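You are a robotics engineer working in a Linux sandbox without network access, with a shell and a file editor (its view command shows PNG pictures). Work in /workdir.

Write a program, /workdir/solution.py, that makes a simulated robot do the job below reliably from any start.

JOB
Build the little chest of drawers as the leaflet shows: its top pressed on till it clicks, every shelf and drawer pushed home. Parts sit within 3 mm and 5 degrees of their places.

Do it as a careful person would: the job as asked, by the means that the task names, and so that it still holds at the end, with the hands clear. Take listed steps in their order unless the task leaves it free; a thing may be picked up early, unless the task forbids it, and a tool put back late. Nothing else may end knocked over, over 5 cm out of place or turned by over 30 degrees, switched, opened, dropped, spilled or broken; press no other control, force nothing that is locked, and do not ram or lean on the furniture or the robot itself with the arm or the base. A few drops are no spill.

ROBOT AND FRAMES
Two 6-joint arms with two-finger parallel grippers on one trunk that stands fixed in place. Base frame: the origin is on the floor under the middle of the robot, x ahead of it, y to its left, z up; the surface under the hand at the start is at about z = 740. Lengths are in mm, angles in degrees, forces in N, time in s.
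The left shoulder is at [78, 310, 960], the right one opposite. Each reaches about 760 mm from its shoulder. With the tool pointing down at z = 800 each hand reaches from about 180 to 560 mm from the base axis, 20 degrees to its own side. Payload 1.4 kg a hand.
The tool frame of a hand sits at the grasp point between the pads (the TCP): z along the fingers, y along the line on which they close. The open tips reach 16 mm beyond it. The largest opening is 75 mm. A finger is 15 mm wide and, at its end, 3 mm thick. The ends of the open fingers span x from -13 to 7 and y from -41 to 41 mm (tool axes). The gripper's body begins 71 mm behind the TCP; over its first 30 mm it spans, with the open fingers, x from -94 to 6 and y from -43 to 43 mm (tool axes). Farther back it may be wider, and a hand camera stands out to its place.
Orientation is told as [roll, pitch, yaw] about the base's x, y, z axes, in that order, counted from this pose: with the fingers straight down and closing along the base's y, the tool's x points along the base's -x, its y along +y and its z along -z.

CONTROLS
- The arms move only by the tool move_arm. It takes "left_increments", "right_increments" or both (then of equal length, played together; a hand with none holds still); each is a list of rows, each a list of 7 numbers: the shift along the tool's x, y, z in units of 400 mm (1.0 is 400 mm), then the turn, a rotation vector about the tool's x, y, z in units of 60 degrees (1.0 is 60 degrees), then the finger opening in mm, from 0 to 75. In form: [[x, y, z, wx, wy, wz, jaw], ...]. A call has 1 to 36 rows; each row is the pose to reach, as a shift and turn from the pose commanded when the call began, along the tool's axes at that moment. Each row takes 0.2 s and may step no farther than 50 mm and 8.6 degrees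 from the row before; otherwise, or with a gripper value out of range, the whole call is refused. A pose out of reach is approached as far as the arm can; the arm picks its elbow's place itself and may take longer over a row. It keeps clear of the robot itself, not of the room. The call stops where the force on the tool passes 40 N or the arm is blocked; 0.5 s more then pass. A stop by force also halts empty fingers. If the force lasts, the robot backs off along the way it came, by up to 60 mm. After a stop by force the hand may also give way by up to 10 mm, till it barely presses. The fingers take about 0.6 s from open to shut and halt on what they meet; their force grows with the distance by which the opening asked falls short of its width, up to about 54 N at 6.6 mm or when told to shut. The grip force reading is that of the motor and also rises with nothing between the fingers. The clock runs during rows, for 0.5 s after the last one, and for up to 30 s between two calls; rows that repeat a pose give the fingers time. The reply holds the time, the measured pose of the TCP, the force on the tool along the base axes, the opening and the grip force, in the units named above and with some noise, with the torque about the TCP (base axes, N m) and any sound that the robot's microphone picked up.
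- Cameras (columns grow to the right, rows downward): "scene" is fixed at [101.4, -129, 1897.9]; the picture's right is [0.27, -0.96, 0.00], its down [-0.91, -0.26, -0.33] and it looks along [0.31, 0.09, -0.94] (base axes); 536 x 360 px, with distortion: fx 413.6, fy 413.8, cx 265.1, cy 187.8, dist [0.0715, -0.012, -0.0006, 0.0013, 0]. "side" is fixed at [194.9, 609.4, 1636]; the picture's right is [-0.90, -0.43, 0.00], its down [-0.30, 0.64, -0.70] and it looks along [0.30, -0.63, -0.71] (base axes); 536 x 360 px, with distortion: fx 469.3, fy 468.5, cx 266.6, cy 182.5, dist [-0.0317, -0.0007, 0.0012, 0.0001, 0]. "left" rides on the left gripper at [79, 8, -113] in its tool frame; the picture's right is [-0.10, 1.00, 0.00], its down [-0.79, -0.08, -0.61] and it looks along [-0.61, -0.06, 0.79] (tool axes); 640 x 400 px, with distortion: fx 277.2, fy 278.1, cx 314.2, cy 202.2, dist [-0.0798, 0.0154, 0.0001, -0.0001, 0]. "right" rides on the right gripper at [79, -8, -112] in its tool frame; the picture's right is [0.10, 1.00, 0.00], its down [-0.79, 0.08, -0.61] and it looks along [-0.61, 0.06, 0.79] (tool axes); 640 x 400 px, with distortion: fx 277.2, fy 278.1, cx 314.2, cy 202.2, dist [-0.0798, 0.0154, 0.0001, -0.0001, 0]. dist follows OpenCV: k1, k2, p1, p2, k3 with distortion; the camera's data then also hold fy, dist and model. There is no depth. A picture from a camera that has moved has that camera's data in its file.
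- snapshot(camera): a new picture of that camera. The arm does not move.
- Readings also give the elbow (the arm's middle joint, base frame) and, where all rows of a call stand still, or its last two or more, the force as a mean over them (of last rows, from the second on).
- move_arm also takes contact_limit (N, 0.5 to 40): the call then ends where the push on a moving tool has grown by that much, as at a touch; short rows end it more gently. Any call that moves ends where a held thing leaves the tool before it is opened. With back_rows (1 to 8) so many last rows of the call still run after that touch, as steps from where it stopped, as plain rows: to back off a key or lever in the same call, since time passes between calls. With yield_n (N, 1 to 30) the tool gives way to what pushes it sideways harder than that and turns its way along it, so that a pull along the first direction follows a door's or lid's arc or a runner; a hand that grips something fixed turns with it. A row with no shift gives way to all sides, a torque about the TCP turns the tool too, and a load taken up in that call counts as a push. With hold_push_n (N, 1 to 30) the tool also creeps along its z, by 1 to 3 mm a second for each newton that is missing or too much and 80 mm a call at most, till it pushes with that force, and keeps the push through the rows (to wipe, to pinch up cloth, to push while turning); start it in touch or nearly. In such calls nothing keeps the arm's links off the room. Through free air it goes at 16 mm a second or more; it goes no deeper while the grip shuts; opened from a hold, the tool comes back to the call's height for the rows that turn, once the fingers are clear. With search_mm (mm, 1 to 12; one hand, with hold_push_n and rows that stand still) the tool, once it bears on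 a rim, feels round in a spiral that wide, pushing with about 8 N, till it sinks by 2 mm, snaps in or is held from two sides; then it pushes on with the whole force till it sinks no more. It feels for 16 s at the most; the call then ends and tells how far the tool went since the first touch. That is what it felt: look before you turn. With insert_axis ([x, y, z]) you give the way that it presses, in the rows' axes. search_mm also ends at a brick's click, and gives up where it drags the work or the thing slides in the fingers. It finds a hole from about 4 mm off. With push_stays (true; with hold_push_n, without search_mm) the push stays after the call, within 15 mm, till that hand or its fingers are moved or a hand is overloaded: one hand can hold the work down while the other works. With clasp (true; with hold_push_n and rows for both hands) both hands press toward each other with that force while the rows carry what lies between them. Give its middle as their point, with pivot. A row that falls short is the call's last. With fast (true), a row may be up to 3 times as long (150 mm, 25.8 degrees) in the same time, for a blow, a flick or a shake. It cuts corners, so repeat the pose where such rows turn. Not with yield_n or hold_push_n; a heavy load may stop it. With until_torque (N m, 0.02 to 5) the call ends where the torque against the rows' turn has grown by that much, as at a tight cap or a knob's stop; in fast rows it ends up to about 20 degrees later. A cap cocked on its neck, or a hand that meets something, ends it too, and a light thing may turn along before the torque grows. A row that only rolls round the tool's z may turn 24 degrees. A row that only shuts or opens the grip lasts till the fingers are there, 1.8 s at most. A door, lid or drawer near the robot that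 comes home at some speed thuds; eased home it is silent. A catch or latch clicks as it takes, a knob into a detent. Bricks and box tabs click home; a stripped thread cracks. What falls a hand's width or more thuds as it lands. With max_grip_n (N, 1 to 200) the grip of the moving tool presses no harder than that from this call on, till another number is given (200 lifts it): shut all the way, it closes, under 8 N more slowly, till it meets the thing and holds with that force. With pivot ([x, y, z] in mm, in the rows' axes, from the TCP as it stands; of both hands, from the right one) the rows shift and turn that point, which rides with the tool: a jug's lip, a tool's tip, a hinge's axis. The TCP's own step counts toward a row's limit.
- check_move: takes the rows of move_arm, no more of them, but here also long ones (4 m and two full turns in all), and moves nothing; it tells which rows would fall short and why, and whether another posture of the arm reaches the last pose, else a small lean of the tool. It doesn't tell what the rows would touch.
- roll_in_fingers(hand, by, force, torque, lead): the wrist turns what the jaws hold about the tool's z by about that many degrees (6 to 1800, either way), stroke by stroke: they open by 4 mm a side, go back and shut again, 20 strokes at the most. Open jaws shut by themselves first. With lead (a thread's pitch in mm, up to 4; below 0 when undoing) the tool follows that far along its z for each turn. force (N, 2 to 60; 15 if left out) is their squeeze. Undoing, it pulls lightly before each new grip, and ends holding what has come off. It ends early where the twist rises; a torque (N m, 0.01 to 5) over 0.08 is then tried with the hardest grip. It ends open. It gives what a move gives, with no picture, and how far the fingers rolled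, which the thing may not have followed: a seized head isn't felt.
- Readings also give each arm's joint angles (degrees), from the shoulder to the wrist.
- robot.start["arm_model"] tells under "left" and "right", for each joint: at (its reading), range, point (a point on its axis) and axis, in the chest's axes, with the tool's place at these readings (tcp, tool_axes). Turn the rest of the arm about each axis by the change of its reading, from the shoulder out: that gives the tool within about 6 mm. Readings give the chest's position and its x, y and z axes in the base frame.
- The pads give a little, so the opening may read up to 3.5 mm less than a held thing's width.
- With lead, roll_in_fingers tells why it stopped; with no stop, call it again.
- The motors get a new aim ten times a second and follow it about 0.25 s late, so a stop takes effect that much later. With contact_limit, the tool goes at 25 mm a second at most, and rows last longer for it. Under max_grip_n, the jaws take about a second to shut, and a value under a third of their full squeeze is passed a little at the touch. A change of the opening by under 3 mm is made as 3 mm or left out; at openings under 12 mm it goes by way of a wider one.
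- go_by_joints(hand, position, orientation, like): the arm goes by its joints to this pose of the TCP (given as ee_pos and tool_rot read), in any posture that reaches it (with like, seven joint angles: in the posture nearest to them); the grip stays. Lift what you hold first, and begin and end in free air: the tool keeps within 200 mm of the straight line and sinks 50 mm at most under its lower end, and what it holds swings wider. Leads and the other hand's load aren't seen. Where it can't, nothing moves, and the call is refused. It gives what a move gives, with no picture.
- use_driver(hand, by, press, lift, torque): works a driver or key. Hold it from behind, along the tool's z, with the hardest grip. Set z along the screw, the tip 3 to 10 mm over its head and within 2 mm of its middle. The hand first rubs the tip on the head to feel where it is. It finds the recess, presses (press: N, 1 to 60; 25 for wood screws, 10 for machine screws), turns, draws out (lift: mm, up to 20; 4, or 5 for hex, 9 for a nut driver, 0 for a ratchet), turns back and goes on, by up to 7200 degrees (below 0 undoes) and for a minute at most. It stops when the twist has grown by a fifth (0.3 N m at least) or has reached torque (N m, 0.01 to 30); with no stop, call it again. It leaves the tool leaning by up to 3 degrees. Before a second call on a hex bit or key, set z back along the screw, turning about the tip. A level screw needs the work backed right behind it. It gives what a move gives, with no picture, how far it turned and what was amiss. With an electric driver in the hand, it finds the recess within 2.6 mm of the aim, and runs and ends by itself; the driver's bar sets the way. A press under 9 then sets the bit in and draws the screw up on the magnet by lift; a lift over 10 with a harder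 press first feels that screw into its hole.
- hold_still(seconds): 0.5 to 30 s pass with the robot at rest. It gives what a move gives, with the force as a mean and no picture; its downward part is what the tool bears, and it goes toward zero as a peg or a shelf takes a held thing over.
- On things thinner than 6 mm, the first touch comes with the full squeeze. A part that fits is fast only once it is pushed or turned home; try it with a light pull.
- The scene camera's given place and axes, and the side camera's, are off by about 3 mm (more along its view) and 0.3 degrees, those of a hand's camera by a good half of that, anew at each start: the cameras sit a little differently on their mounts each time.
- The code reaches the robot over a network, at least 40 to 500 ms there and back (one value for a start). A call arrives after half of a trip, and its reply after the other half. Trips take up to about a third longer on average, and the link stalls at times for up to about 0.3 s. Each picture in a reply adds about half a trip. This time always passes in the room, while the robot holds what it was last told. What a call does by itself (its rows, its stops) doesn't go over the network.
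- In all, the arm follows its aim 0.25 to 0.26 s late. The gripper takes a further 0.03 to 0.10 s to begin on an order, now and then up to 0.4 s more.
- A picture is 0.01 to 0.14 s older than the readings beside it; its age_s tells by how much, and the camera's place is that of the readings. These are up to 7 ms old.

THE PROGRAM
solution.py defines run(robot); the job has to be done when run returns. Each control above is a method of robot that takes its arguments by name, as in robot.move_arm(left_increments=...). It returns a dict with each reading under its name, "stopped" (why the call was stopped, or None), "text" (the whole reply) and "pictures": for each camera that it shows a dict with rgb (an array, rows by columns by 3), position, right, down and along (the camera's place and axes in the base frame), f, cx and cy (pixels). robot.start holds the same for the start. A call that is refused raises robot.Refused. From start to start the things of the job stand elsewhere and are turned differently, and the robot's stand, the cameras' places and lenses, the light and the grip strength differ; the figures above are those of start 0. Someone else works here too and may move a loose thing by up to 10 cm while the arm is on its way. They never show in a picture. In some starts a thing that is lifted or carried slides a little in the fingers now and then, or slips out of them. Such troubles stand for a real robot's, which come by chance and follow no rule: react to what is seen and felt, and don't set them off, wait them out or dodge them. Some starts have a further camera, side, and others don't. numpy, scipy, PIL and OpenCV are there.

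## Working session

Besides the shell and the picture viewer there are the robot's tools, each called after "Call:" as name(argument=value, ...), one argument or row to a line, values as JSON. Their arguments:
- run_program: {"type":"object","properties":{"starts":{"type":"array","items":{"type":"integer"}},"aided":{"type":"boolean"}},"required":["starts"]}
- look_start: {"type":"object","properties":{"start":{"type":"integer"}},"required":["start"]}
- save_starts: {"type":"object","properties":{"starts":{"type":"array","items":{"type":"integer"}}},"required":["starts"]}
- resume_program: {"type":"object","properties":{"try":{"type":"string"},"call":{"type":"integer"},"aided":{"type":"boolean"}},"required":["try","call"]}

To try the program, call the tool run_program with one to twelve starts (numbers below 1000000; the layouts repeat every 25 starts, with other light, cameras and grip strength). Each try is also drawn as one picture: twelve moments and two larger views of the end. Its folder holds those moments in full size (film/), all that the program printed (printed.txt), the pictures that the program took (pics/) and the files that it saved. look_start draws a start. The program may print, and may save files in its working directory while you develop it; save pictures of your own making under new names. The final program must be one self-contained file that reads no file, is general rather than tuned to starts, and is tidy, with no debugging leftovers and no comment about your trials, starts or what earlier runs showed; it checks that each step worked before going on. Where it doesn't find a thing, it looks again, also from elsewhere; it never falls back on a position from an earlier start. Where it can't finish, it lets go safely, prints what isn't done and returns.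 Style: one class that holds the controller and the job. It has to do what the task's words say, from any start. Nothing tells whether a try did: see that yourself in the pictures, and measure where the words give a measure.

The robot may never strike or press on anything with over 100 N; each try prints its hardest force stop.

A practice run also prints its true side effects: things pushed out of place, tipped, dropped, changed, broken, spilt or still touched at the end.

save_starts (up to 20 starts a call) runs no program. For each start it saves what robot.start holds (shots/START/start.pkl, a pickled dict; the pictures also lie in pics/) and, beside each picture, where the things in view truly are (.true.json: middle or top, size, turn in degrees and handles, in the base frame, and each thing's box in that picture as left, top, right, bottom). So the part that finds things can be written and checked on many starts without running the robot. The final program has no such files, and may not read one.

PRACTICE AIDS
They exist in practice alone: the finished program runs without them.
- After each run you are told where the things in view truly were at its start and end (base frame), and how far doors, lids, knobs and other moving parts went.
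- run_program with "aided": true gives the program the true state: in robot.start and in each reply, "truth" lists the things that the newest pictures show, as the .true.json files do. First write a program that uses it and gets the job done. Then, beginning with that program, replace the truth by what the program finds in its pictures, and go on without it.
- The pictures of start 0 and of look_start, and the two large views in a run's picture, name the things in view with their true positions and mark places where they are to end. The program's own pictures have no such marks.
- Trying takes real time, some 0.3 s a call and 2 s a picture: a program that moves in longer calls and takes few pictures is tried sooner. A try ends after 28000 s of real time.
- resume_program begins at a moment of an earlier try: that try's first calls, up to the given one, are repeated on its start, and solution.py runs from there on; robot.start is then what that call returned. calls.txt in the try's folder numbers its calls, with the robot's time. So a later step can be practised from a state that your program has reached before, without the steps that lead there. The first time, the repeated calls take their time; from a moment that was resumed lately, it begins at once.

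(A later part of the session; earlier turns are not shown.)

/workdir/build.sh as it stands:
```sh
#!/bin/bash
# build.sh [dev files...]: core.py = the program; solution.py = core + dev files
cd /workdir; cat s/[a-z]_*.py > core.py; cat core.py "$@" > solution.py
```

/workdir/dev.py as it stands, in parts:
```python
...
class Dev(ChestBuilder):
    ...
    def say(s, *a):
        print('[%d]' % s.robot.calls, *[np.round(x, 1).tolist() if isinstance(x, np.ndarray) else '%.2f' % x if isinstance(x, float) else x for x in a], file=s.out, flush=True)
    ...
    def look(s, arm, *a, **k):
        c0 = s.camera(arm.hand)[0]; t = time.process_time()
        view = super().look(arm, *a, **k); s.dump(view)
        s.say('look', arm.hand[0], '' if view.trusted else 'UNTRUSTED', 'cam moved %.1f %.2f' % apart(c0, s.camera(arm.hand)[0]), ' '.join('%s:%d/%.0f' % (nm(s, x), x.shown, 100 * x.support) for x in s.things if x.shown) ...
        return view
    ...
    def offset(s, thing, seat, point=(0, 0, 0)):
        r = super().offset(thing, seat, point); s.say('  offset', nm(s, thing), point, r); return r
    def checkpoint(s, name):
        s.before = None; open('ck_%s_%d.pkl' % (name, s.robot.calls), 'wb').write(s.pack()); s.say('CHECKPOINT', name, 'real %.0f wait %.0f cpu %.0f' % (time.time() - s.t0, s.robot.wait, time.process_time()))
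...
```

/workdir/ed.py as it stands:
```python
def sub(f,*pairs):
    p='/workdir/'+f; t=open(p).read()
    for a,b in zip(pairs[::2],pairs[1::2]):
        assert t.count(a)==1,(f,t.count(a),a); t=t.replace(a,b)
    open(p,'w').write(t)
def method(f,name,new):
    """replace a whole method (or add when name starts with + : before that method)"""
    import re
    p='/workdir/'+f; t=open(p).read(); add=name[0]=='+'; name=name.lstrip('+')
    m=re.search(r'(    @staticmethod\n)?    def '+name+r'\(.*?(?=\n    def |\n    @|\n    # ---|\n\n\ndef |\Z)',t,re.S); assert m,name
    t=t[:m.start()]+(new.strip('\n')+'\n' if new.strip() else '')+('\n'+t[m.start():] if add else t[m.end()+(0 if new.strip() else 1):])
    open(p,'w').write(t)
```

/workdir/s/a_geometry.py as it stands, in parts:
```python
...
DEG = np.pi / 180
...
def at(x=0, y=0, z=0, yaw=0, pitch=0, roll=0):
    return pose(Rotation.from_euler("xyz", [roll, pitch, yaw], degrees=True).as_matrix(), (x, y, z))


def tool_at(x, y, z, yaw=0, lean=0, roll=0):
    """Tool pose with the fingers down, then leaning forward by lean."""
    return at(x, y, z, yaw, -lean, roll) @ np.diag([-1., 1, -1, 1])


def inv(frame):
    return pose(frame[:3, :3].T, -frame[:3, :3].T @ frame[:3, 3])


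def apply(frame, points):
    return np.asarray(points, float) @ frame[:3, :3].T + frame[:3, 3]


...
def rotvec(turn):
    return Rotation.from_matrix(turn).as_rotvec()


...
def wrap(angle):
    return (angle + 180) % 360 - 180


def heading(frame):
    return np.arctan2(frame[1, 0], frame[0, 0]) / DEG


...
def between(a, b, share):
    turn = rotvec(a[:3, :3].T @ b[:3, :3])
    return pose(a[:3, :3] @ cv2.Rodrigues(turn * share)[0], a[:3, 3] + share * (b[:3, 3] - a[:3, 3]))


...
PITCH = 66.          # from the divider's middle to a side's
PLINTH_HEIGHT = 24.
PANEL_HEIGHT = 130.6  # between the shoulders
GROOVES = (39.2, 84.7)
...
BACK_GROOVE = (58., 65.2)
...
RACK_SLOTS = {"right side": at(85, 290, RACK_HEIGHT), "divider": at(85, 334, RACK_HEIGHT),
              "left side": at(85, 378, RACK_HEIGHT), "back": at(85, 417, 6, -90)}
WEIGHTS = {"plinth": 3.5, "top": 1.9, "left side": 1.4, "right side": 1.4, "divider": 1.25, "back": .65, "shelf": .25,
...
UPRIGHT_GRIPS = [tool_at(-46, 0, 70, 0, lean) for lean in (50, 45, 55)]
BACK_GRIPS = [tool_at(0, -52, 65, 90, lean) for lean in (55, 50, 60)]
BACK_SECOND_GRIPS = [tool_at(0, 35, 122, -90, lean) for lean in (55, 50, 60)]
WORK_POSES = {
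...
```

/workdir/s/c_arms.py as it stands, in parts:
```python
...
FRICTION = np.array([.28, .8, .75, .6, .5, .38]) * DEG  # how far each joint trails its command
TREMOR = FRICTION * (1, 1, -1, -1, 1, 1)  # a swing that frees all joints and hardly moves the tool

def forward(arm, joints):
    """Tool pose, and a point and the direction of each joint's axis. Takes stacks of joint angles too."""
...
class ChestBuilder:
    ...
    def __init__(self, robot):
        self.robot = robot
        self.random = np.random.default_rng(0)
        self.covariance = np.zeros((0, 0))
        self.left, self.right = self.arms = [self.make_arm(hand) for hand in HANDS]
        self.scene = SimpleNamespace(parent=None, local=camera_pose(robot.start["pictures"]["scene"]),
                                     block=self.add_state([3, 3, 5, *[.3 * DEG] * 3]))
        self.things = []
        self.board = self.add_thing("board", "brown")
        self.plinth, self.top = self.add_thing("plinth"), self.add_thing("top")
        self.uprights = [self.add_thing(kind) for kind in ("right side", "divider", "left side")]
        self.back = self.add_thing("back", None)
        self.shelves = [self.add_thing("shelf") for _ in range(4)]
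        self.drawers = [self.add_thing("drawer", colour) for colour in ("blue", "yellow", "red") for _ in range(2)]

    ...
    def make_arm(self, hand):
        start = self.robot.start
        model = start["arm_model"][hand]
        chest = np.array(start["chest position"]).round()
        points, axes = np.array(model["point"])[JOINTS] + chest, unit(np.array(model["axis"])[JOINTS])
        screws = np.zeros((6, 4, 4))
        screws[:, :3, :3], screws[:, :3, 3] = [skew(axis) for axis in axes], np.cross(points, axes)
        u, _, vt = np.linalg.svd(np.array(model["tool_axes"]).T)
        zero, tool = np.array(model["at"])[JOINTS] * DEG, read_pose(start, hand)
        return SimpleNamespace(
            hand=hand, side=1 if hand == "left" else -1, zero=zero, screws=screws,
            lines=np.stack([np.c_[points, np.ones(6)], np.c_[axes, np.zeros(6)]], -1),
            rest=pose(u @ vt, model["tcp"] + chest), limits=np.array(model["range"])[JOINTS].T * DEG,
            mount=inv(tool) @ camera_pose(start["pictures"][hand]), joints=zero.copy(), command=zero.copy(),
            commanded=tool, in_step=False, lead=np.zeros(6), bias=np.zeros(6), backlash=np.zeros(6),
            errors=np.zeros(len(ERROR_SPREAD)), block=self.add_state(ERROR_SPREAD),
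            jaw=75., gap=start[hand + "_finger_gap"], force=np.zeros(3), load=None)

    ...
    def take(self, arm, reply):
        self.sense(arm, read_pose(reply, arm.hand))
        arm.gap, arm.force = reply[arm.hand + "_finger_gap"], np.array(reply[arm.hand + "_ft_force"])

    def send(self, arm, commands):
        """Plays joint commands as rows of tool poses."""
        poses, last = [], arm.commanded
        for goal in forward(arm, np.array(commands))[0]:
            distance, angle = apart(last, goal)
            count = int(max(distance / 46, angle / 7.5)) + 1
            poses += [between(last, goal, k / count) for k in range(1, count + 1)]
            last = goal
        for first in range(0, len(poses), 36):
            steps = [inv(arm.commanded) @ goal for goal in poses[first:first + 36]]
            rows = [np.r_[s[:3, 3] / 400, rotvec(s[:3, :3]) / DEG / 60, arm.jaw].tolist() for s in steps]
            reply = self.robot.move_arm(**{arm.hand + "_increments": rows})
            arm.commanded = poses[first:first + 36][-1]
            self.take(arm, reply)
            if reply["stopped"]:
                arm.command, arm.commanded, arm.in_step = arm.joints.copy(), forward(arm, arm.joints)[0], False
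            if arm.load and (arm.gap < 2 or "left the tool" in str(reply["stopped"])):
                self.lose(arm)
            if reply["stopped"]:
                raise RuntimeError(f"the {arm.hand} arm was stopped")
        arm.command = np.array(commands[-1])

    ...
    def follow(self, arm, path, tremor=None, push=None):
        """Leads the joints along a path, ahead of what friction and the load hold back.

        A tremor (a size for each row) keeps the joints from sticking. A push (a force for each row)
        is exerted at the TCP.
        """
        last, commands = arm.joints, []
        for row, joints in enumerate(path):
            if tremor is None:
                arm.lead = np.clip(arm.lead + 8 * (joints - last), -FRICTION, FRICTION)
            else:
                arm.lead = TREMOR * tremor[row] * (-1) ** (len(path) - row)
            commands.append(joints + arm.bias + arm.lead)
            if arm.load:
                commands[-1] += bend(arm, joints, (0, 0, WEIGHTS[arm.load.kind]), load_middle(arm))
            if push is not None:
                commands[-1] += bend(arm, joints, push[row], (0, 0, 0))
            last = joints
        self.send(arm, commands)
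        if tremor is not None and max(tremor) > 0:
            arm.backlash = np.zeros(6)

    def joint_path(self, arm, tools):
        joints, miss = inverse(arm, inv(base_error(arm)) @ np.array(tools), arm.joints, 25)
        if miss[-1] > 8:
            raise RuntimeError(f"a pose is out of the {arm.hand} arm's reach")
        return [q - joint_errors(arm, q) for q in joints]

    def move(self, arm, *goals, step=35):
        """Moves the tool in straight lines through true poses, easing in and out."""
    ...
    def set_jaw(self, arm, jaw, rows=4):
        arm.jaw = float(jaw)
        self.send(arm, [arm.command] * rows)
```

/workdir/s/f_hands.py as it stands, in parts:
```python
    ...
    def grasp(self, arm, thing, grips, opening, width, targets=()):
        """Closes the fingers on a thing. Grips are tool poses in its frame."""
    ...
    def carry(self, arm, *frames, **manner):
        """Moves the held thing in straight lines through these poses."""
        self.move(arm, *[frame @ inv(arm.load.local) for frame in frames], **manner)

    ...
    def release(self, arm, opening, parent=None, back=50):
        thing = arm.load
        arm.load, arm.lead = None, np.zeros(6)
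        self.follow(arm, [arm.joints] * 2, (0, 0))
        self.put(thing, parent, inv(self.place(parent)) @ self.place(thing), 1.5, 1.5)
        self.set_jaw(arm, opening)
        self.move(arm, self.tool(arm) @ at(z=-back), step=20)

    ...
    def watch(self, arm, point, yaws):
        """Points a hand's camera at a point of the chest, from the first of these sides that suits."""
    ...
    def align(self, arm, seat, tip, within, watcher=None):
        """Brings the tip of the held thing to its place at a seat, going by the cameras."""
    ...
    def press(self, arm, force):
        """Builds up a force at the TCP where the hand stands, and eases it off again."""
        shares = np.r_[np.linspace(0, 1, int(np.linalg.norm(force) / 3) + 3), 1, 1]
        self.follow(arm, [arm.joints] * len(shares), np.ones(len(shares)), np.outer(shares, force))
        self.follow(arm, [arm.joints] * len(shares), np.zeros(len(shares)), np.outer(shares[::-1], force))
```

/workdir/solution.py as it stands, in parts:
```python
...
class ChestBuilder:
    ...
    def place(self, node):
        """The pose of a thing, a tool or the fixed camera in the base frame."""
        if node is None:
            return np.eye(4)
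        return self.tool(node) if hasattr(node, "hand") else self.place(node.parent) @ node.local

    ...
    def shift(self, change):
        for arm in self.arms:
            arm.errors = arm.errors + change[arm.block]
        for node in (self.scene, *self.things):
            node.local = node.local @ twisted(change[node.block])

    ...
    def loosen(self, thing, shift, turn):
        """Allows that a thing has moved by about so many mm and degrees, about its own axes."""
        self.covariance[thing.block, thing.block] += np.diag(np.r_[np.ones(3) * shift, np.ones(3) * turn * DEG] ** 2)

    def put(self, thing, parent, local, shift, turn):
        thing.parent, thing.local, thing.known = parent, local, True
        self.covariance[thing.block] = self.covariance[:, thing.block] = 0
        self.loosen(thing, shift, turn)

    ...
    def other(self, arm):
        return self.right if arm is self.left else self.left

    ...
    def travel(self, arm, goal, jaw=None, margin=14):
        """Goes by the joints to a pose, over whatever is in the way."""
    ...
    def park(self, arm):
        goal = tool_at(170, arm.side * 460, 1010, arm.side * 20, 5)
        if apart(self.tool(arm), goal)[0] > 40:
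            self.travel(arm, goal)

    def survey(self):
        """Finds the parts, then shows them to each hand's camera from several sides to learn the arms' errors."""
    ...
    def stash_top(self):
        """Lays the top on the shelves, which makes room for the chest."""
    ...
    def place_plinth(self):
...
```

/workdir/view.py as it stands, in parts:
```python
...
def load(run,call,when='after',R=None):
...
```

```bash
cd /workdir && python - <<'E'
from ed import *
sub('s/a_geometry.py',
'''def inv(frame):''','''def about(point, x=0, y=0, z=0, **angles):
    """A turn about a point, and a shift."""
    return at(*np.add(point, (x, y, z)), **angles) @ at(*np.negative(point))


def inv(frame):''',
'at(85, 417, 6, -90)','at(85, 417, 6, 90)',
'BACK_GRIPS = [tool_at(0, -52, 65, 90, lean)','BACK_GRIPS = [tool_at(0, 52, 65, -90, lean)',
'BACK_SECOND_GRIPS = [tool_at(0, 35, 122, -90, lean) for lean in (55, 50, 60)]',
'''BACK_SECOND_GRIPS = [tool_at(0, -35, 122, 90, lean) for lean in (55, 50, 60)]
SHELF_GRIPS = [tool_at(-53, 0, 10, 0, lean) for lean in (38, 32, 26, 20)]''')
sub('s/c_arms.py',
'TREMOR = FRICTION * (1, 1, -1, -1, 1, 1)  # a swing that frees all joints and hardly moves the tool',
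'TREMORS = FRICTION * list(product([1], *[(1, -1)] * 5))  # swings that free all joints',
'arm.lead = TREMOR * tremor[row]','arm.lead = arm.tremor * tremor[row]',
'backlash=np.zeros(6),\n            errors','backlash=np.zeros(6), tremor=TREMORS[12],\n            errors',
'''    def joint_path(self''','''    def tune_tremor(self, arm, point, way=np.zeros(3)):
        """Picks the tremor that moves a point of the tool least, or mainly along a way."""
        tool, points, axes = forward(arm, arm.joints)
        swings = TREMORS @ np.cross(axes, apply(tool, point) - points)
        arm.tremor = TREMORS[np.linalg.norm(swings - .7 * np.outer(swings @ way, way), axis=1).argmin()]

    def joint_path(self''')
method('s/f_hands.py','feed','''
    def feed(self, arm, seat, stops, sway=(0, 0, 0), tremor=1.4):
        """Leads the held thing, trembling and swaying, through stops: a pose in its seat's frame and the rows to it."""
        seat = self.place(self.plinth) @ seat
        last, frames = stops[0][0], []
        for stop, rows in stops:
            frames += [between(last, stop, k / rows) for k in range(1, rows + 1)]
            last = stop
        waves = np.sin(np.outer(np.arange(len(frames)), 2 * np.pi / np.array([5, 7, 5]))) * sway
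        frames = [at(*wave) @ frame for wave, frame in zip(waves, frames)] + frames[-1:] * 3
        path = self.joint_path(arm, seat @ np.array(frames) @ inv(arm.load.local))
        self.follow(arm, path, np.r_[np.full(len(waves), tremor), 1.1, .7, 0])
''')
E
cat > x.py <<'E'
import os
UT=(0,0,-20); L=(0,63.5,0); ST=(58,0,3); SC=(58,30,3)
V={
'U0':([(at(-1.5,0,24),1),(at(-1.5,0,20),3),(at(-1,0,14),14),(at(0,0,8),4)],(0,1.5,0)),
'U1':([(about(UT,-3,0,26,pitch=3),1),(about(UT,-3,0,20.5,pitch=3),3),(about(UT,0,0,15,pitch=3),14),(at(.5,0,8),5)],(0,1.5,0)),
'B0':([(at(z=135),1),(at(z=131),3),(at(z=123),20),(at(z=105),8)],(1.5,1,0)),
'B1':([(about(L,0,-5,135,roll=-6),1),(about(L,0,-5,125,roll=-6),5),(about(L,0,1.5,125,roll=-6),10),(about(L,0,1.5,123,roll=-3),8),(at(0,1,121),8),(at(z=105),8)],(1.5,0,0)),
'S0':([(at(-121),1),(at(-116),3),(at(-108),20),(at(-95),5)],(0,1,1.5)),
'S1':([(about(ST,-121,0,2.5,pitch=-6),1),(about(ST,-115,0,2.5,pitch=-6),3),(about(ST,-110,0,-1.5,pitch=-6),16),(about(ST,-106,0,-.5,pitch=-2),5),(at(-95),5)],(0,1.5,0)),
'S2':([(about(SC,-121,-7,0,yaw=-8),1),(about(SC,-111,-7,0,yaw=-8),4),(about(SC,-111,2,0,yaw=-8),12),(about(SC,-108,2,0,yaw=-4),8),(at(-104,1),8),(at(-95),4)],(0,0,1.5)),
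}
def trial(b,arm,seat,name,tuned,tip,way,within,stay=False):
    stops,sway=V[name]; thing=arm.load; w=b.other(arm); way=np.array(way,float)
    if tuned: b.tune_tremor(arm,apply(thing.local,tip),b.place(b.plinth)[:3,:3]@way)
    else: arm.tremor=TREMORS[12]
    n=b.robot.calls
    b.align(arm,seat@stops[0][0],tip,within,w); pre=b.offset(thing,seat@stops[0][0],tip); n=b.robot.calls-n
    b.feed(arm,seat,stops,sway)
    b.loosen(thing,.7,1); b.loosen(b.plinth,(.7,.7,0),(0,0,.4)); b.look(arm); b.look(w)
    post=b.offset(thing,seat@stops[-1][0],tip); rot=rotvec((inv(b.place(b.plinth)@seat)@b.place(thing))[:3,:3])/DEG
    ok=-post@way<{'U':7,'B':14,'S':12}[name[0]] and np.linalg.norm(np.cross(post,way))<3
    b.say('TRIAL',name,int(tuned),int(ok),n,pre,post,rot)
    if not (stay and ok):
        b.feed(arm,seat,[(stops[-1][0]@at(*post),1),(at(*way*(way@stops[0][0][:3,3]-3)),6)])
    return ok
def trials(b,arm,seat,names,reps,final,*a):
    for r in range(reps):
        for nme in names:
            for tuned in (0,1): trial(b,arm,seat,nme,tuned,*a)
    for r in range(8):
        if trial(b,arm,seat,final[r%len(final)],1,*a,stay=True): return
    raise RuntimeError('no entry')
def upright(b,u,y):
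    arm, seat = b.left, at(0, y, PLINTH_HEIGHT)
    b.grasp(arm, u, UPRIGHT_GRIPS, 34, 12, [b.place(b.plinth) @ seat])
    b.carry(arm, at(z=45) @ b.place(u), step=12)
    b.travel(arm, b.place(b.plinth) @ at(z=45) @ seat @ inv(u.local)); b.look(arm)
    b.watch(b.right, (0, y, 120), (90, 75, 60, 105))
    trials(b,arm,seat,['U0','U1'],1,['U1'],UT,(0,0,-1),(2,1.5,3))
    b.feed(arm,seat,[(at(z=8),1),(at(z=-3),4)])
    b.release(arm, 34, b.plinth); b.put(u, b.plinth, seat, .4, .3); b.look(arm)
def back(b):
    back, seat = b.back, at(np.mean(BACK_GROOVE), 0, PLINTH_HEIGHT)
    b.grasp(b.left, back, BACK_GRIPS, 30, 6)
    b.carry(b.left, at(z=45) @ b.place(back), step=12)
    b.travel(b.left, at(330, 0, 870) @ inv(back.local)); b.look(b.left)
    b.grasp(b.right, back, BACK_SECOND_GRIPS, 40, 6, [b.place(b.plinth) @ at(z=140) @ seat])
    b.left.load = None; b.set_jaw(b.left, 40); b.move(b.left, b.tool(b.left) @ at(z=-70)); b.look(b.left)
    b.checkpoint('hand'); b.park(b.left)
    b.travel(b.right, b.place(b.plinth) @ at(z=160) @ seat @ inv(back.local)); b.look(b.right)
    b.watch(b.left, (61, 0, 160), (0, -15, 15, -30))
    trials(b,b.right,seat,['B0','B1'],2,['B1','B0'],(0,0,0),(0,0,-1),(1.2,1.8,3))
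    b.feed(b.right,seat,[(at(z=105),1),(at(z=16),14)])
    b.release(b.right, 22, b.plinth); b.put(back, b.plinth, seat, (.5, .5, 3), .4); b.look(b.left); b.offset(back,seat)
def top(b):
    arm, top, seat = b.right, b.top, at(z=PLINTH_HEIGHT + PANEL_HEIGHT)
    b.park(b.left)
    b.grasp(arm, top, [tool_at(0,0,39,yaw,lean) for lean in (15,25,35,45) for yaw in (90,-90)], 40, 16, [b.place(b.plinth) @ at(z=25) @ seat])
    b.carry(arm, at(z=40) @ b.place(top))
    b.travel(arm, b.place(b.plinth) @ at(z=40) @ seat @ inv(top.local)); b.look(arm)
    b.watch(b.left, (0, 0, 150), (0, -15, 15, -30))
    b.tune_tremor(arm,(0,0,0),np.array([0,0,1.]))
    for _ in range(5):
        b.align(arm,seat@at(z=18),(0,0,0),(1.5,1.5,3),b.left)
        b.feed(arm,seat,[(at(z=18),1),(at(z=13),3),(at(z=6),14),(at(z=-3),5)],(1,1,0))
        b.loosen(top,.7,1); b.look(arm); b.look(b.left); o=b.offset(top,seat); b.say('TOP',o)
        if o[2]<8: break
        b.carry(arm,b.place(b.plinth)@seat@at(z=22))
    for force in (12,15,18,21,24):
        try: b.press(arm, (0, 0, -force))
        except RuntimeError: pass
        b.loosen(top, .7, 1); b.look(b.left); o=b.offset(top, seat); b.say('PRESS',force,o,b.heard)
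        if 'snap' in b.heard: break
    b.release(arm, 40, b.plinth); b.put(top,b.plinth,seat,.5,.3); b.look(b.left); b.offset(top, seat)
def shelf(b,sh,y,z):
    arm,seat=b.left,at(0,y,PLINTH_HEIGHT+z+.6)
    b.grasp(arm,sh,SHELF_GRIPS,74,60,[b.place(b.plinth)@seat@at(x) for x in (-135,-60)])
    b.carry(arm,at(z=30)@b.place(sh))
    b.travel(arm,b.place(b.plinth)@seat@at(-145)@inv(sh.local)); b.look(arm)
    b.watch(b.right,(-90,y,z+60),(90,75,60,105))
    trials(b,arm,seat,['S0','S1','S2'],1,['S1','S2'],ST,(1,0,0),(3,1.5,1.5))
    b.feed(arm,seat,[(at(-95),1),(at(-62),6)])
    b.release(arm,72,b.plinth); b.look(arm); b.look(b.right); b.offset(sh,seat); b.checkpoint('shelfin')
def script(b):
    b.survey(); b.stash_top(); b.place_plinth(); b.checkpoint('plinth'); b.park(b.right)
    for u,y in zip(b.uprights,(-PITCH,0,PITCH)): upright(b,u,y)
    b.checkpoint('up'); back(b); b.checkpoint('back'); top(b); b.checkpoint('top'); b.park(b.right)
    for s in b.shelves:
        if s.known and abs(wrap(heading(s.local)))>90: b.put(s,None,s.local@at(yaw=180),1,1)
    S=sorted(b.shelves,key=lambda s:-s.local[1,3])
    shelf(b,S[0],-33,GROOVES[0]); shelf(b,S[1],33,GROOVES[0])
E
python - <<'E'
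from ed import *
sub('s/c_arms.py','''            self.take(arm, reply)
            if reply["stopped"]:
                arm.command,''','''            self.take(arm, reply)
            self.heard += "".join(line for line in reply["text"].splitlines() if line.startswith("heard"))
            if reply["stopped"]:
                arm.command,''','''        self.covariance = np.zeros((0, 0))
''','''        self.covariance = np.zeros((0, 0))
        self.heard = ""
''')
E
./build.sh dev.py x.py; python -c "
import solution as s; print(s.TREMORS[12]/s.FRICTION)"
```

```text
[ 1.  1. -1. -1.  1.  1.]
```

Call:
run_program(
  starts=[0,1,2,3,5,6],
  aided=true,
)

```text
start 0: the program ran to its end; ended at 1286 s after 724 calls; force stops 0; side effects: none; picture: runs/016_start0/film.png
truly, at the start (base frame, mm): chest side middle [556.0, 228.0, 833.0], turned -90.0 degrees; chest divider middle [550.0, 184.0, 833.0], turned -90.0 degrees; chest side middle [556.0, 140.0, 833.0], turned -90.0 degrees; chest back panel middle [550.0, 267.0, 820.0], turned 0.0 degrees; chest shelf middle [375.0, 250.0, 761.0], turned -90.0 degrees; chest shelf middle [375.0, 164.0, 761.0], turned -90.0 degrees; chest shelf middle [375.0, 78.0, 761.0], turned -90.0 degrees; chest shelf middle [375.0, -8.0, 761.0], turned -90.0 degrees; blue screw drawer middle [439.0, -551.0, 768.0], turned 160.0 degrees; blue screw drawer middle [542.0, -310.0, 768.0], turned -90.0 degrees; yellow screw drawer middle [381.0, -281.0, 768.0], turned -16.0 degrees; yellow screw drawer middle [552.0, -557.0, 768.0], turned -156.0 degrees; red screw drawer middle [543.0, -395.0, 768.0], turned -90.0 degrees; red screw drawer middle [383.0, -395.0, 768.0], turned -90.0 degrees; chest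 top middle [545.0, 27.0, 771.0], turned 0.0 degrees; hinge box middle [360.0, -785.0, 748.0], turned -6.0 degrees
truly, at the end (base frame, mm): chest side middle [592.0, -37.0, 835.0], turned -132.0 degrees; chest divider middle [543.0, -82.0, 835.0], turned -132.0 degrees; chest side middle [503.0, -135.0, 835.0], turned -132.0 degrees; chest back panel middle [589.0, -123.0, 838.0], turned -132.0 degrees; chest shelf middle [408.0, 203.0, 761.0], turned -86.0 degrees; chest shelf middle [375.0, 143.0, 761.0], turned -96.0 degrees; chest shelf middle [375.0, 78.0, 761.0], turned -90.0 degrees; chest shelf middle [375.0, -8.0, 761.0], turned -90.0 degrees; blue screw drawer middle [439.0, -551.0, 768.0], turned 160.0 degrees; blue screw drawer middle [543.0, -310.0, 768.0], turned -90.0 degrees; yellow screw drawer middle [381.0, -281.0, 768.0], turned -16.0 degrees; yellow screw drawer middle [552.0, -557.0, 768.0], turned -156.0 degrees; red screw drawer middle [543.0, -395.0, 768.0], turned -90.0 degrees; red screw drawer middle [383.0, -395.0, 768.0], turned -90.0 degrees; chest top middle [543.0, -82.0, 926.0], turned 48.0 degrees; chest parts board middle [465.0, -150.0, 755.0], turned -90.0 degrees
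call last):
  File "solution.py", line 1416, in run
    try: script(b)
         ~~~~~~^^^
  File "solution.py", line 1510, in script
    shelf(b,S[0],-33,GROOVES[0]); shelf(b,S[1],33,GROOVES[0])
    ~~~~~^^^^^^^^^^^^^^^^^^^^^^^
  File "solution.py", line 1496, in shelf
    b.grasp(arm,sh,SHELF_GRIPS,74,60,[b.place(b.plinth)@seat@at(x) for x in (-135,-60)])
    ~~~~~~~^^^^^^^^^^^^^^^^^^^^^^^^^^^^^^^^^^^^^^^^^^^^^^^^^^^^^^^^^^^^^^^^^^^^^^^^^^^^^
  File "solution.py", line 1144, in grasp
    raise RuntimeError(f"the {thing.kind} could not be grasped")
RuntimeError: the shelf could not be grasped

start 1: the program ran to its end; ended at 1082 s after 506 calls; force stops 0; side effects: none; picture: runs/016_start1/film.png
truly, at the start (base frame, mm): chest side middle [556.0, 278.0, 833.0], turned -90.0 degrees; chest divider middle [550.0, 234.0, 833.0], turned -90.0 degrees; chest side middle [556.0, 190.0, 833.0], turned -90.0 degrees; chest back panel middle [550.0, 317.0, 820.0], turned 0.0 degrees; chest shelf middle [375.0, 300.0, 761.0], turned -90.0 degrees; chest shelf middle [375.0, 214.0, 761.0], turned -90.0 degrees; chest shelf middle [375.0, 128.0, 761.0], turned -90.0 degrees; chest shelf middle [375.0, 42.0, 761.0], turned -90.0 degrees; blue screw drawer middle [304.0, -359.0, 768.0], turned 165.0 degrees; blue screw drawer middle [542.0, -260.0, 768.0], turned -90.0 degrees; yellow screw drawer middle [373.0, -141.0, 768.0], turned -104.0 degrees; yellow screw drawer middle [523.0, -501.0, 768.0], turned 157.0 degrees; red screw drawer middle [568.0, -357.0, 768.0], turned -75.0 degrees; red screw drawer middle [407.0, -281.0, 768.0], turned 175.0 degrees; chest top middle [545.0, 77.0, 771.0], turned 0.0 degrees; chest parts board middle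 [465.0, -100.0, 755.0], turned -90.0 degrees
truly, at the end (base frame, mm): chest side middle [597.0, -33.0, 835.0], turned -138.0 degrees; chest divider middle [543.0, -72.0, 835.0], turned -138.0 degrees; chest side middle [497.0, -121.0, 835.0], turned -138.0 degrees; chest back panel middle [584.0, -119.0, 838.0], turned -139.0 degrees; chest shelf middle [375.0, 300.0, 761.0], turned -90.0 degrees; chest shelf middle [375.0, 214.0, 761.0], turned -90.0 degrees; chest shelf middle [375.0, 128.0, 761.0], turned -90.0 degrees; chest shelf middle [375.0, 42.0, 761.0], turned -90.0 degrees; blue screw drawer middle [304.0, -359.0, 768.0], turned 165.0 degrees; blue screw drawer middle [543.0, -260.0, 768.0], turned -90.0 degrees; yellow screw drawer middle [373.0, -141.0, 768.0], turned -104.0 degrees; yellow screw drawer middle [523.0, -501.0, 768.0], turned 157.0 degrees; red screw drawer middle [568.0, -357.0, 768.0], turned -75.0 degrees; red screw drawer middle [407.0, -281.0, 768.0], turned 175.0 degrees; chest top middle [543.0, -72.0, 926.0], turned 42.0 degrees; hinge box middle [360.0, -735.0, 748.0], turned -6.0 degrees
call last):
  File "solution.py", line 1416, in run
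    try: script(b)
         ~~~~~~^^^
  File "solution.py", line 1510, in script
    shelf(b,S[0],-33,GROOVES[0]); shelf(b,S[1],33,GROOVES[0])
    ~~~~~^^^^^^^^^^^^^^^^^^^^^^^
  File "solution.py", line 1496, in shelf
    b.grasp(arm,sh,SHELF_GRIPS,74,60,[b.place(b.plinth)@seat@at(x) for x in (-135,-60)])
    ~~~~~~~^^^^^^^^^^^^^^^^^^^^^^^^^^^^^^^^^^^^^^^^^^^^^^^^^^^^^^^^^^^^^^^^^^^^^^^^^^^^^
  File "solution.py", line 1144, in grasp
    raise RuntimeError(f"the {thing.kind} could not be grasped")
RuntimeError: the shelf could not be grasped

start 2: the program ran to its end; ended at 1246 s after 566 calls; force stops 0; side effects: chest back is still touched; picture: runs/016_start2/film.png
truly, at the start (base frame, mm): chest side middle [556.0, 178.0, 833.0], turned -90.0 degrees; chest divider middle [550.0, 134.0, 833.0], turned -90.0 degrees; chest side middle [556.0, 90.0, 833.0], turned -90.0 degrees; chest back panel middle [550.0, 217.0, 820.0], turned 0.0 degrees; chest shelf middle [375.0, 200.0, 761.0], turned -90.0 degrees; chest shelf middle [375.0, 114.0, 761.0], turned -90.0 degrees; chest shelf middle [375.0, 28.0, 761.0], turned -90.0 degrees; chest shelf middle [375.0, -58.0, 761.0], turned -90.0 degrees; blue screw drawer middle [316.0, -536.0, 768.0], turned 164.0 degrees; blue screw drawer middle [542.0, -360.0, 768.0], turned -90.0 degrees; yellow screw drawer middle [382.0, -360.0, 768.0], turned -90.0 degrees; yellow screw drawer middle [545.0, -560.0, 768.0], turned 149.0 degrees; red screw drawer middle [543.0, -445.0, 768.0], turned -90.0 degrees; red screw drawer middle [340.0, -206.0, 768.0], turned 12.0 degrees; chest top middle [545.0, -23.0, 771.0], turned 0.0 degrees; chest parts board middle [465.0, -200.0, 755.0], turned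 -90.0 degrees
truly, at the end (base frame, mm): chest side middle [590.0, -69.0, 835.0], turned -134.0 degrees; chest divider middle [539.0, -112.0, 835.0], turned -134.0 degrees; chest side middle [498.0, -164.0, 835.0], turned -134.0 degrees; chest back panel middle [585.0, -151.0, 969.0], turned -134.0 degrees; chest shelf middle [375.0, 200.0, 761.0], turned -90.0 degrees; chest shelf middle [375.0, 114.0, 761.0], turned -90.0 degrees; chest shelf middle [375.0, 28.0, 761.0], turned -90.0 degrees; chest shelf middle [375.0, -58.0, 761.0], turned -90.0 degrees; blue screw drawer middle [316.0, -536.0, 768.0], turned 164.0 degrees; blue screw drawer middle [543.0, -360.0, 768.0], turned -90.0 degrees; yellow screw drawer middle [383.0, -360.0, 768.0], turned -90.0 degrees; yellow screw drawer middle [545.0, -560.0, 768.0], turned 149.0 degrees; red screw drawer middle [543.0, -445.0, 768.0], turned -90.0 degrees; red screw drawer middle [340.0, -206.0, 768.0], turned 12.0 degrees; chest top middle [374.0, 70.0, 786.0], turned 0.0 degrees; chest plinth middle [539.0, -112.0, 761.0], turned -134.0 degrees
Traceback (most recent call last):
  File "solution.py", line 1416, in run
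    try: script(b)
         ~~~~~~^^^
  File "solution.py", line 1506, in script
    b.checkpoint('up'); back(b); b.checkpoint('back'); top(b); b.checkpoint('top'); b.park(b.right)
                        ~~~~^^^
  File "solution.py", line 1471, in back
    trials(b,b.right,seat,['B0','B1'],2,['B1','B0'],(0,0,0),(0,0,-1),(1.2,1.8,3))
    ~~~~~~^^^^^^^^^^^^^^^^^^^^^^^^^^^^^^^^^^^^^^^^^^^^^^^^^^^^^^^^^^^^^^^^^^^^^^^
  File "solution.py", line 1451, in trials
    raise RuntimeError('no entry')
RuntimeError: no entry

start 3: the program ran to its end; ended at 1163 s after 596 calls; force stops 1, the hardest at 40 N; side effects: chest board is still touched; picture: runs/016_start3/film.png
truly, at the start (base frame, mm): chest side middle [556.0, 278.0, 833.0], turned -90.0 degrees; chest divider middle [550.0, 234.0, 833.0], turned -90.0 degrees; chest side middle [556.0, 190.0, 833.0], turned -90.0 degrees; chest back panel middle [550.0, 317.0, 820.0], turned 0.0 degrees; chest shelf middle [375.0, 300.0, 761.0], turned -90.0 degrees; chest shelf middle [375.0, 214.0, 761.0], turned -90.0 degrees; chest shelf middle [375.0, 128.0, 761.0], turned -90.0 degrees; chest shelf middle [375.0, 42.0, 761.0], turned -90.0 degrees; blue screw drawer middle [383.0, -430.0, 768.0], turned -90.0 degrees; blue screw drawer middle [590.0, -281.0, 768.0], turned 108.0 degrees; yellow screw drawer middle [349.0, -501.0, 768.0], turned 91.0 degrees; yellow screw drawer middle [514.0, -478.0, 768.0], turned 174.0 degrees; red screw drawer middle [343.0, -217.0, 768.0], turned 179.0 degrees; red screw drawer middle [629.0, -458.0, 768.0], turned -87.0 degrees; chest top middle [545.0, 77.0, 771.0], turned 0.0 degrees; hinge box middle [360.0, -735.0, 748.0], turned -6.0 degrees
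truly, at the end (base frame, mm): chest side middle [593.0, -36.0, 835.0], turned -134.0 degrees; chest divider middle [543.0, -79.0, 835.0], turned -134.0 degrees; chest side middle [501.0, -130.0, 835.0], turned -134.0 degrees; chest back panel middle [587.0, -122.0, 838.0], turned -135.0 degrees; chest shelf middle [471.0, -54.0, 815.0], turned -134.0 degrees; chest shelf middle [379.0, 217.0, 761.0], turned -101.0 degrees; chest shelf middle [375.0, 128.0, 761.0], turned -90.0 degrees; chest shelf middle [375.0, 42.0, 761.0], turned -90.0 degrees; blue screw drawer middle [383.0, -430.0, 768.0], turned -90.0 degrees; blue screw drawer middle [590.0, -281.0, 768.0], turned 108.0 degrees; yellow screw drawer middle [350.0, -501.0, 768.0], turned 91.0 degrees; yellow screw drawer middle [514.0, -478.0, 768.0], turned 174.0 degrees; red screw drawer middle [343.0, -217.0, 768.0], turned 179.0 degrees; red screw drawer middle [629.0, -459.0, 768.0], turned -87.0 degrees; chest top middle [543.0, -79.0, 926.0], turned 46.0 degrees; chest parts board middle [465.0, -100.0, 755.0], turned -90.0 degrees

    self.travel(arm, self.place(thing) @ grip @ at(z=-60), opening)
    ~~~~~~~~~~~^^^^^^^^^^^^^^^^^^^^^^^^^^^^^^^^^^^^^^^^^^^^^^^^^^^^
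  File "solution.py", line 1057, in travel
    self.follow(arm, best[1][1:])
    ~~~~~~~~~~~^^^^^^^^^^^^^^^^^^
  File "solution.py", line 597, in follow
    self.send(arm, commands)
    ~~~~~~~~~^^^^^^^^^^^^^^^
  File "solution.py", line 1389, in send
    try: super().send(arm, commands)
         ~~~~~~~~~~~~^^^^^^^^^^^^^^^
  File "solution.py", line 557, in send
    raise RuntimeError(f"the {arm.hand} arm was stopped")
RuntimeError: the left arm was stopped

start 5: the program ran to its end; ended at 1051 s after 578 calls; force stops 0; side effects: chest back is still touched; picture: runs/016_start5/film.png
truly, at the start (base frame, mm): chest side middle [556.0, 278.0, 833.0], turned -90.0 degrees; chest divider middle [550.0, 234.0, 833.0], turned -90.0 degrees; chest side middle [556.0, 190.0, 833.0], turned -90.0 degrees; chest back panel middle [550.0, 317.0, 820.0], turned 0.0 degrees; chest shelf middle [375.0, 300.0, 761.0], turned -90.0 degrees; chest shelf middle [375.0, 214.0, 761.0], turned -90.0 degrees; chest shelf middle [375.0, 128.0, 761.0], turned -90.0 degrees; chest shelf middle [375.0, 42.0, 761.0], turned -90.0 degrees; blue screw drawer middle [343.0, -469.0, 768.0], turned -49.0 degrees; blue screw drawer middle [453.0, -264.0, 768.0], turned 86.0 degrees; yellow screw drawer middle [388.0, -147.0, 768.0], turned 149.0 degrees; yellow screw drawer middle [534.0, -492.0, 768.0], turned 152.0 degrees; red screw drawer middle [543.0, -345.0, 768.0], turned -90.0 degrees; red screw drawer middle [383.0, -345.0, 768.0], turned -90.0 degrees; chest top middle [545.0, 77.0, 771.0], turned 0.0 degrees; chest parts board middle [465.0, -100.0, 755.0], turned -90.0 degrees
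truly, at the end (base frame, mm): chest side middle [594.0, -45.0, 835.0], turned -139.0 degrees; chest divider middle [540.0, -84.0, 835.0], turned -139.0 degrees; chest side middle [494.0, -132.0, 835.0], turned -139.0 degrees; chest back panel middle [580.0, -128.0, 973.0], turned -140.0 degrees; chest shelf middle [375.0, 300.0, 761.0], turned -90.0 degrees; chest shelf middle [375.0, 214.0, 761.0], turned -90.0 degrees; chest shelf middle [375.0, 128.0, 761.0], turned -90.0 degrees; chest shelf middle [375.0, 42.0, 761.0], turned -90.0 degrees; blue screw drawer middle [343.0, -469.0, 768.0], turned -49.0 degrees; blue screw drawer middle [454.0, -264.0, 768.0], turned 86.0 degrees; yellow screw drawer middle [388.0, -147.0, 768.0], turned 149.0 degrees; yellow screw drawer middle [535.0, -492.0, 768.0], turned 152.0 degrees; red screw drawer middle [543.0, -345.0, 768.0], turned -90.0 degrees; red screw drawer middle [383.0, -345.0, 768.0], turned -90.0 degrees; chest top middle [375.0, 170.0, 786.0], turned 0.0 degrees; chest plinth middle [540.0, -84.0, 761.0], turned -139.0 degrees
Traceback (most recent call last):
  File "solution.py", line 1416, in run
    try: script(b)
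         ~~~~~~^^^
  File "solution.py", line 1506, in script
    b.checkpoint('up'); back(b); b.checkpoint('back'); top(b); b.checkpoint('top'); b.park(b.right)
                        ~~~~^^^
  File "solution.py", line 1471, in back
    trials(b,b.right,seat,['B0','B1'],2,['B1','B0'],(0,0,0),(0,0,-1),(1.2,1.8,3))
    ~~~~~~^^^^^^^^^^^^^^^^^^^^^^^^^^^^^^^^^^^^^^^^^^^^^^^^^^^^^^^^^^^^^^^^^^^^^^^
  File "solution.py", line 1451, in trials
    raise RuntimeError('no entry')
RuntimeError: no entry

start 6: the program ran to its end; ended at 1056 s after 589 calls; force stops 0; side effects: none; picture: runs/016_start6/film.png
truly, at the start (base frame, mm): chest side middle [556.0, 278.0, 833.0], turned -90.0 degrees; chest divider middle [550.0, 234.0, 833.0], turned -90.0 degrees; chest side middle [556.0, 190.0, 833.0], turned -90.0 degrees; chest back panel middle [550.0, 317.0, 820.0], turned 0.0 degrees; chest shelf middle [375.0, 300.0, 761.0], turned -90.0 degrees; chest shelf middle [375.0, 214.0, 761.0], turned -90.0 degrees; chest shelf middle [375.0, 128.0, 761.0], turned -90.0 degrees; chest shelf middle [375.0, 42.0, 761.0], turned -90.0 degrees; blue screw drawer middle [373.0, -495.0, 768.0], turned -66.0 degrees; blue screw drawer middle [542.0, -260.0, 768.0], turned -90.0 degrees; yellow screw drawer middle [371.0, -150.0, 768.0], turned -80.0 degrees; yellow screw drawer middle [578.0, -454.0, 768.0], turned 125.0 degrees; red screw drawer middle [543.0, -345.0, 768.0], turned -90.0 degrees; red screw drawer middle [390.0, -302.0, 768.0], turned 50.0 degrees; chest top middle [545.0, 77.0, 771.0], turned 0.0 degrees; chest parts board middle [465.0, -100.0, 755.0], turned -90.0 degrees
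truly, at the end (base frame, mm): chest side middle [605.0, -52.0, 835.0], turned -138.0 degrees; chest divider middle [552.0, -92.0, 835.0], turned -138.0 degrees; chest side middle [507.0, -140.0, 835.0], turned -138.0 degrees; chest back panel middle [594.0, -138.0, 838.0], turned -138.0 degrees; chest shelf middle [473.0, -52.0, 815.0], turned -138.0 degrees; chest shelf middle [375.0, 214.0, 761.0], turned -90.0 degrees; chest shelf middle [375.0, 128.0, 761.0], turned -90.0 degrees; chest shelf middle [375.0, 42.0, 761.0], turned -90.0 degrees; blue screw drawer middle [373.0, -495.0, 768.0], turned -66.0 degrees; blue screw drawer middle [543.0, -260.0, 768.0], turned -90.0 degrees; yellow screw drawer middle [371.0, -150.0, 768.0], turned -80.0 degrees; yellow screw drawer middle [578.0, -454.0, 768.0], turned 125.0 degrees; red screw drawer middle [543.0, -345.0, 768.0], turned -90.0 degrees; red screw drawer middle [390.0, -302.0, 768.0], turned 50.0 degrees; chest top middle [552.0, -92.0, 926.0], turned 42.0 degrees; chest parts board middle [465.0, -100.0, 755.0], turned -90.0 degrees
py", line 1416, in run
    try: script(b)
         ~~~~~~^^^
  File "solution.py", line 1510, in script
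    shelf(b,S[0],-33,GROOVES[0]); shelf(b,S[1],33,GROOVES[0])
                                  ~~~~~^^^^^^^^^^^^^^^^^^^^^^
  File "solution.py", line 1496, in shelf
    b.grasp(arm,sh,SHELF_GRIPS,74,60,[b.place(b.plinth)@seat@at(x) for x in (-135,-60)])
    ~~~~~~~^^^^^^^^^^^^^^^^^^^^^^^^^^^^^^^^^^^^^^^^^^^^^^^^^^^^^^^^^^^^^^^^^^^^^^^^^^^^^
  File "solution.py", line 1144, in grasp
    raise RuntimeError(f"the {thing.kind} could not be grasped")
RuntimeError: the shelf could not be grasped
```

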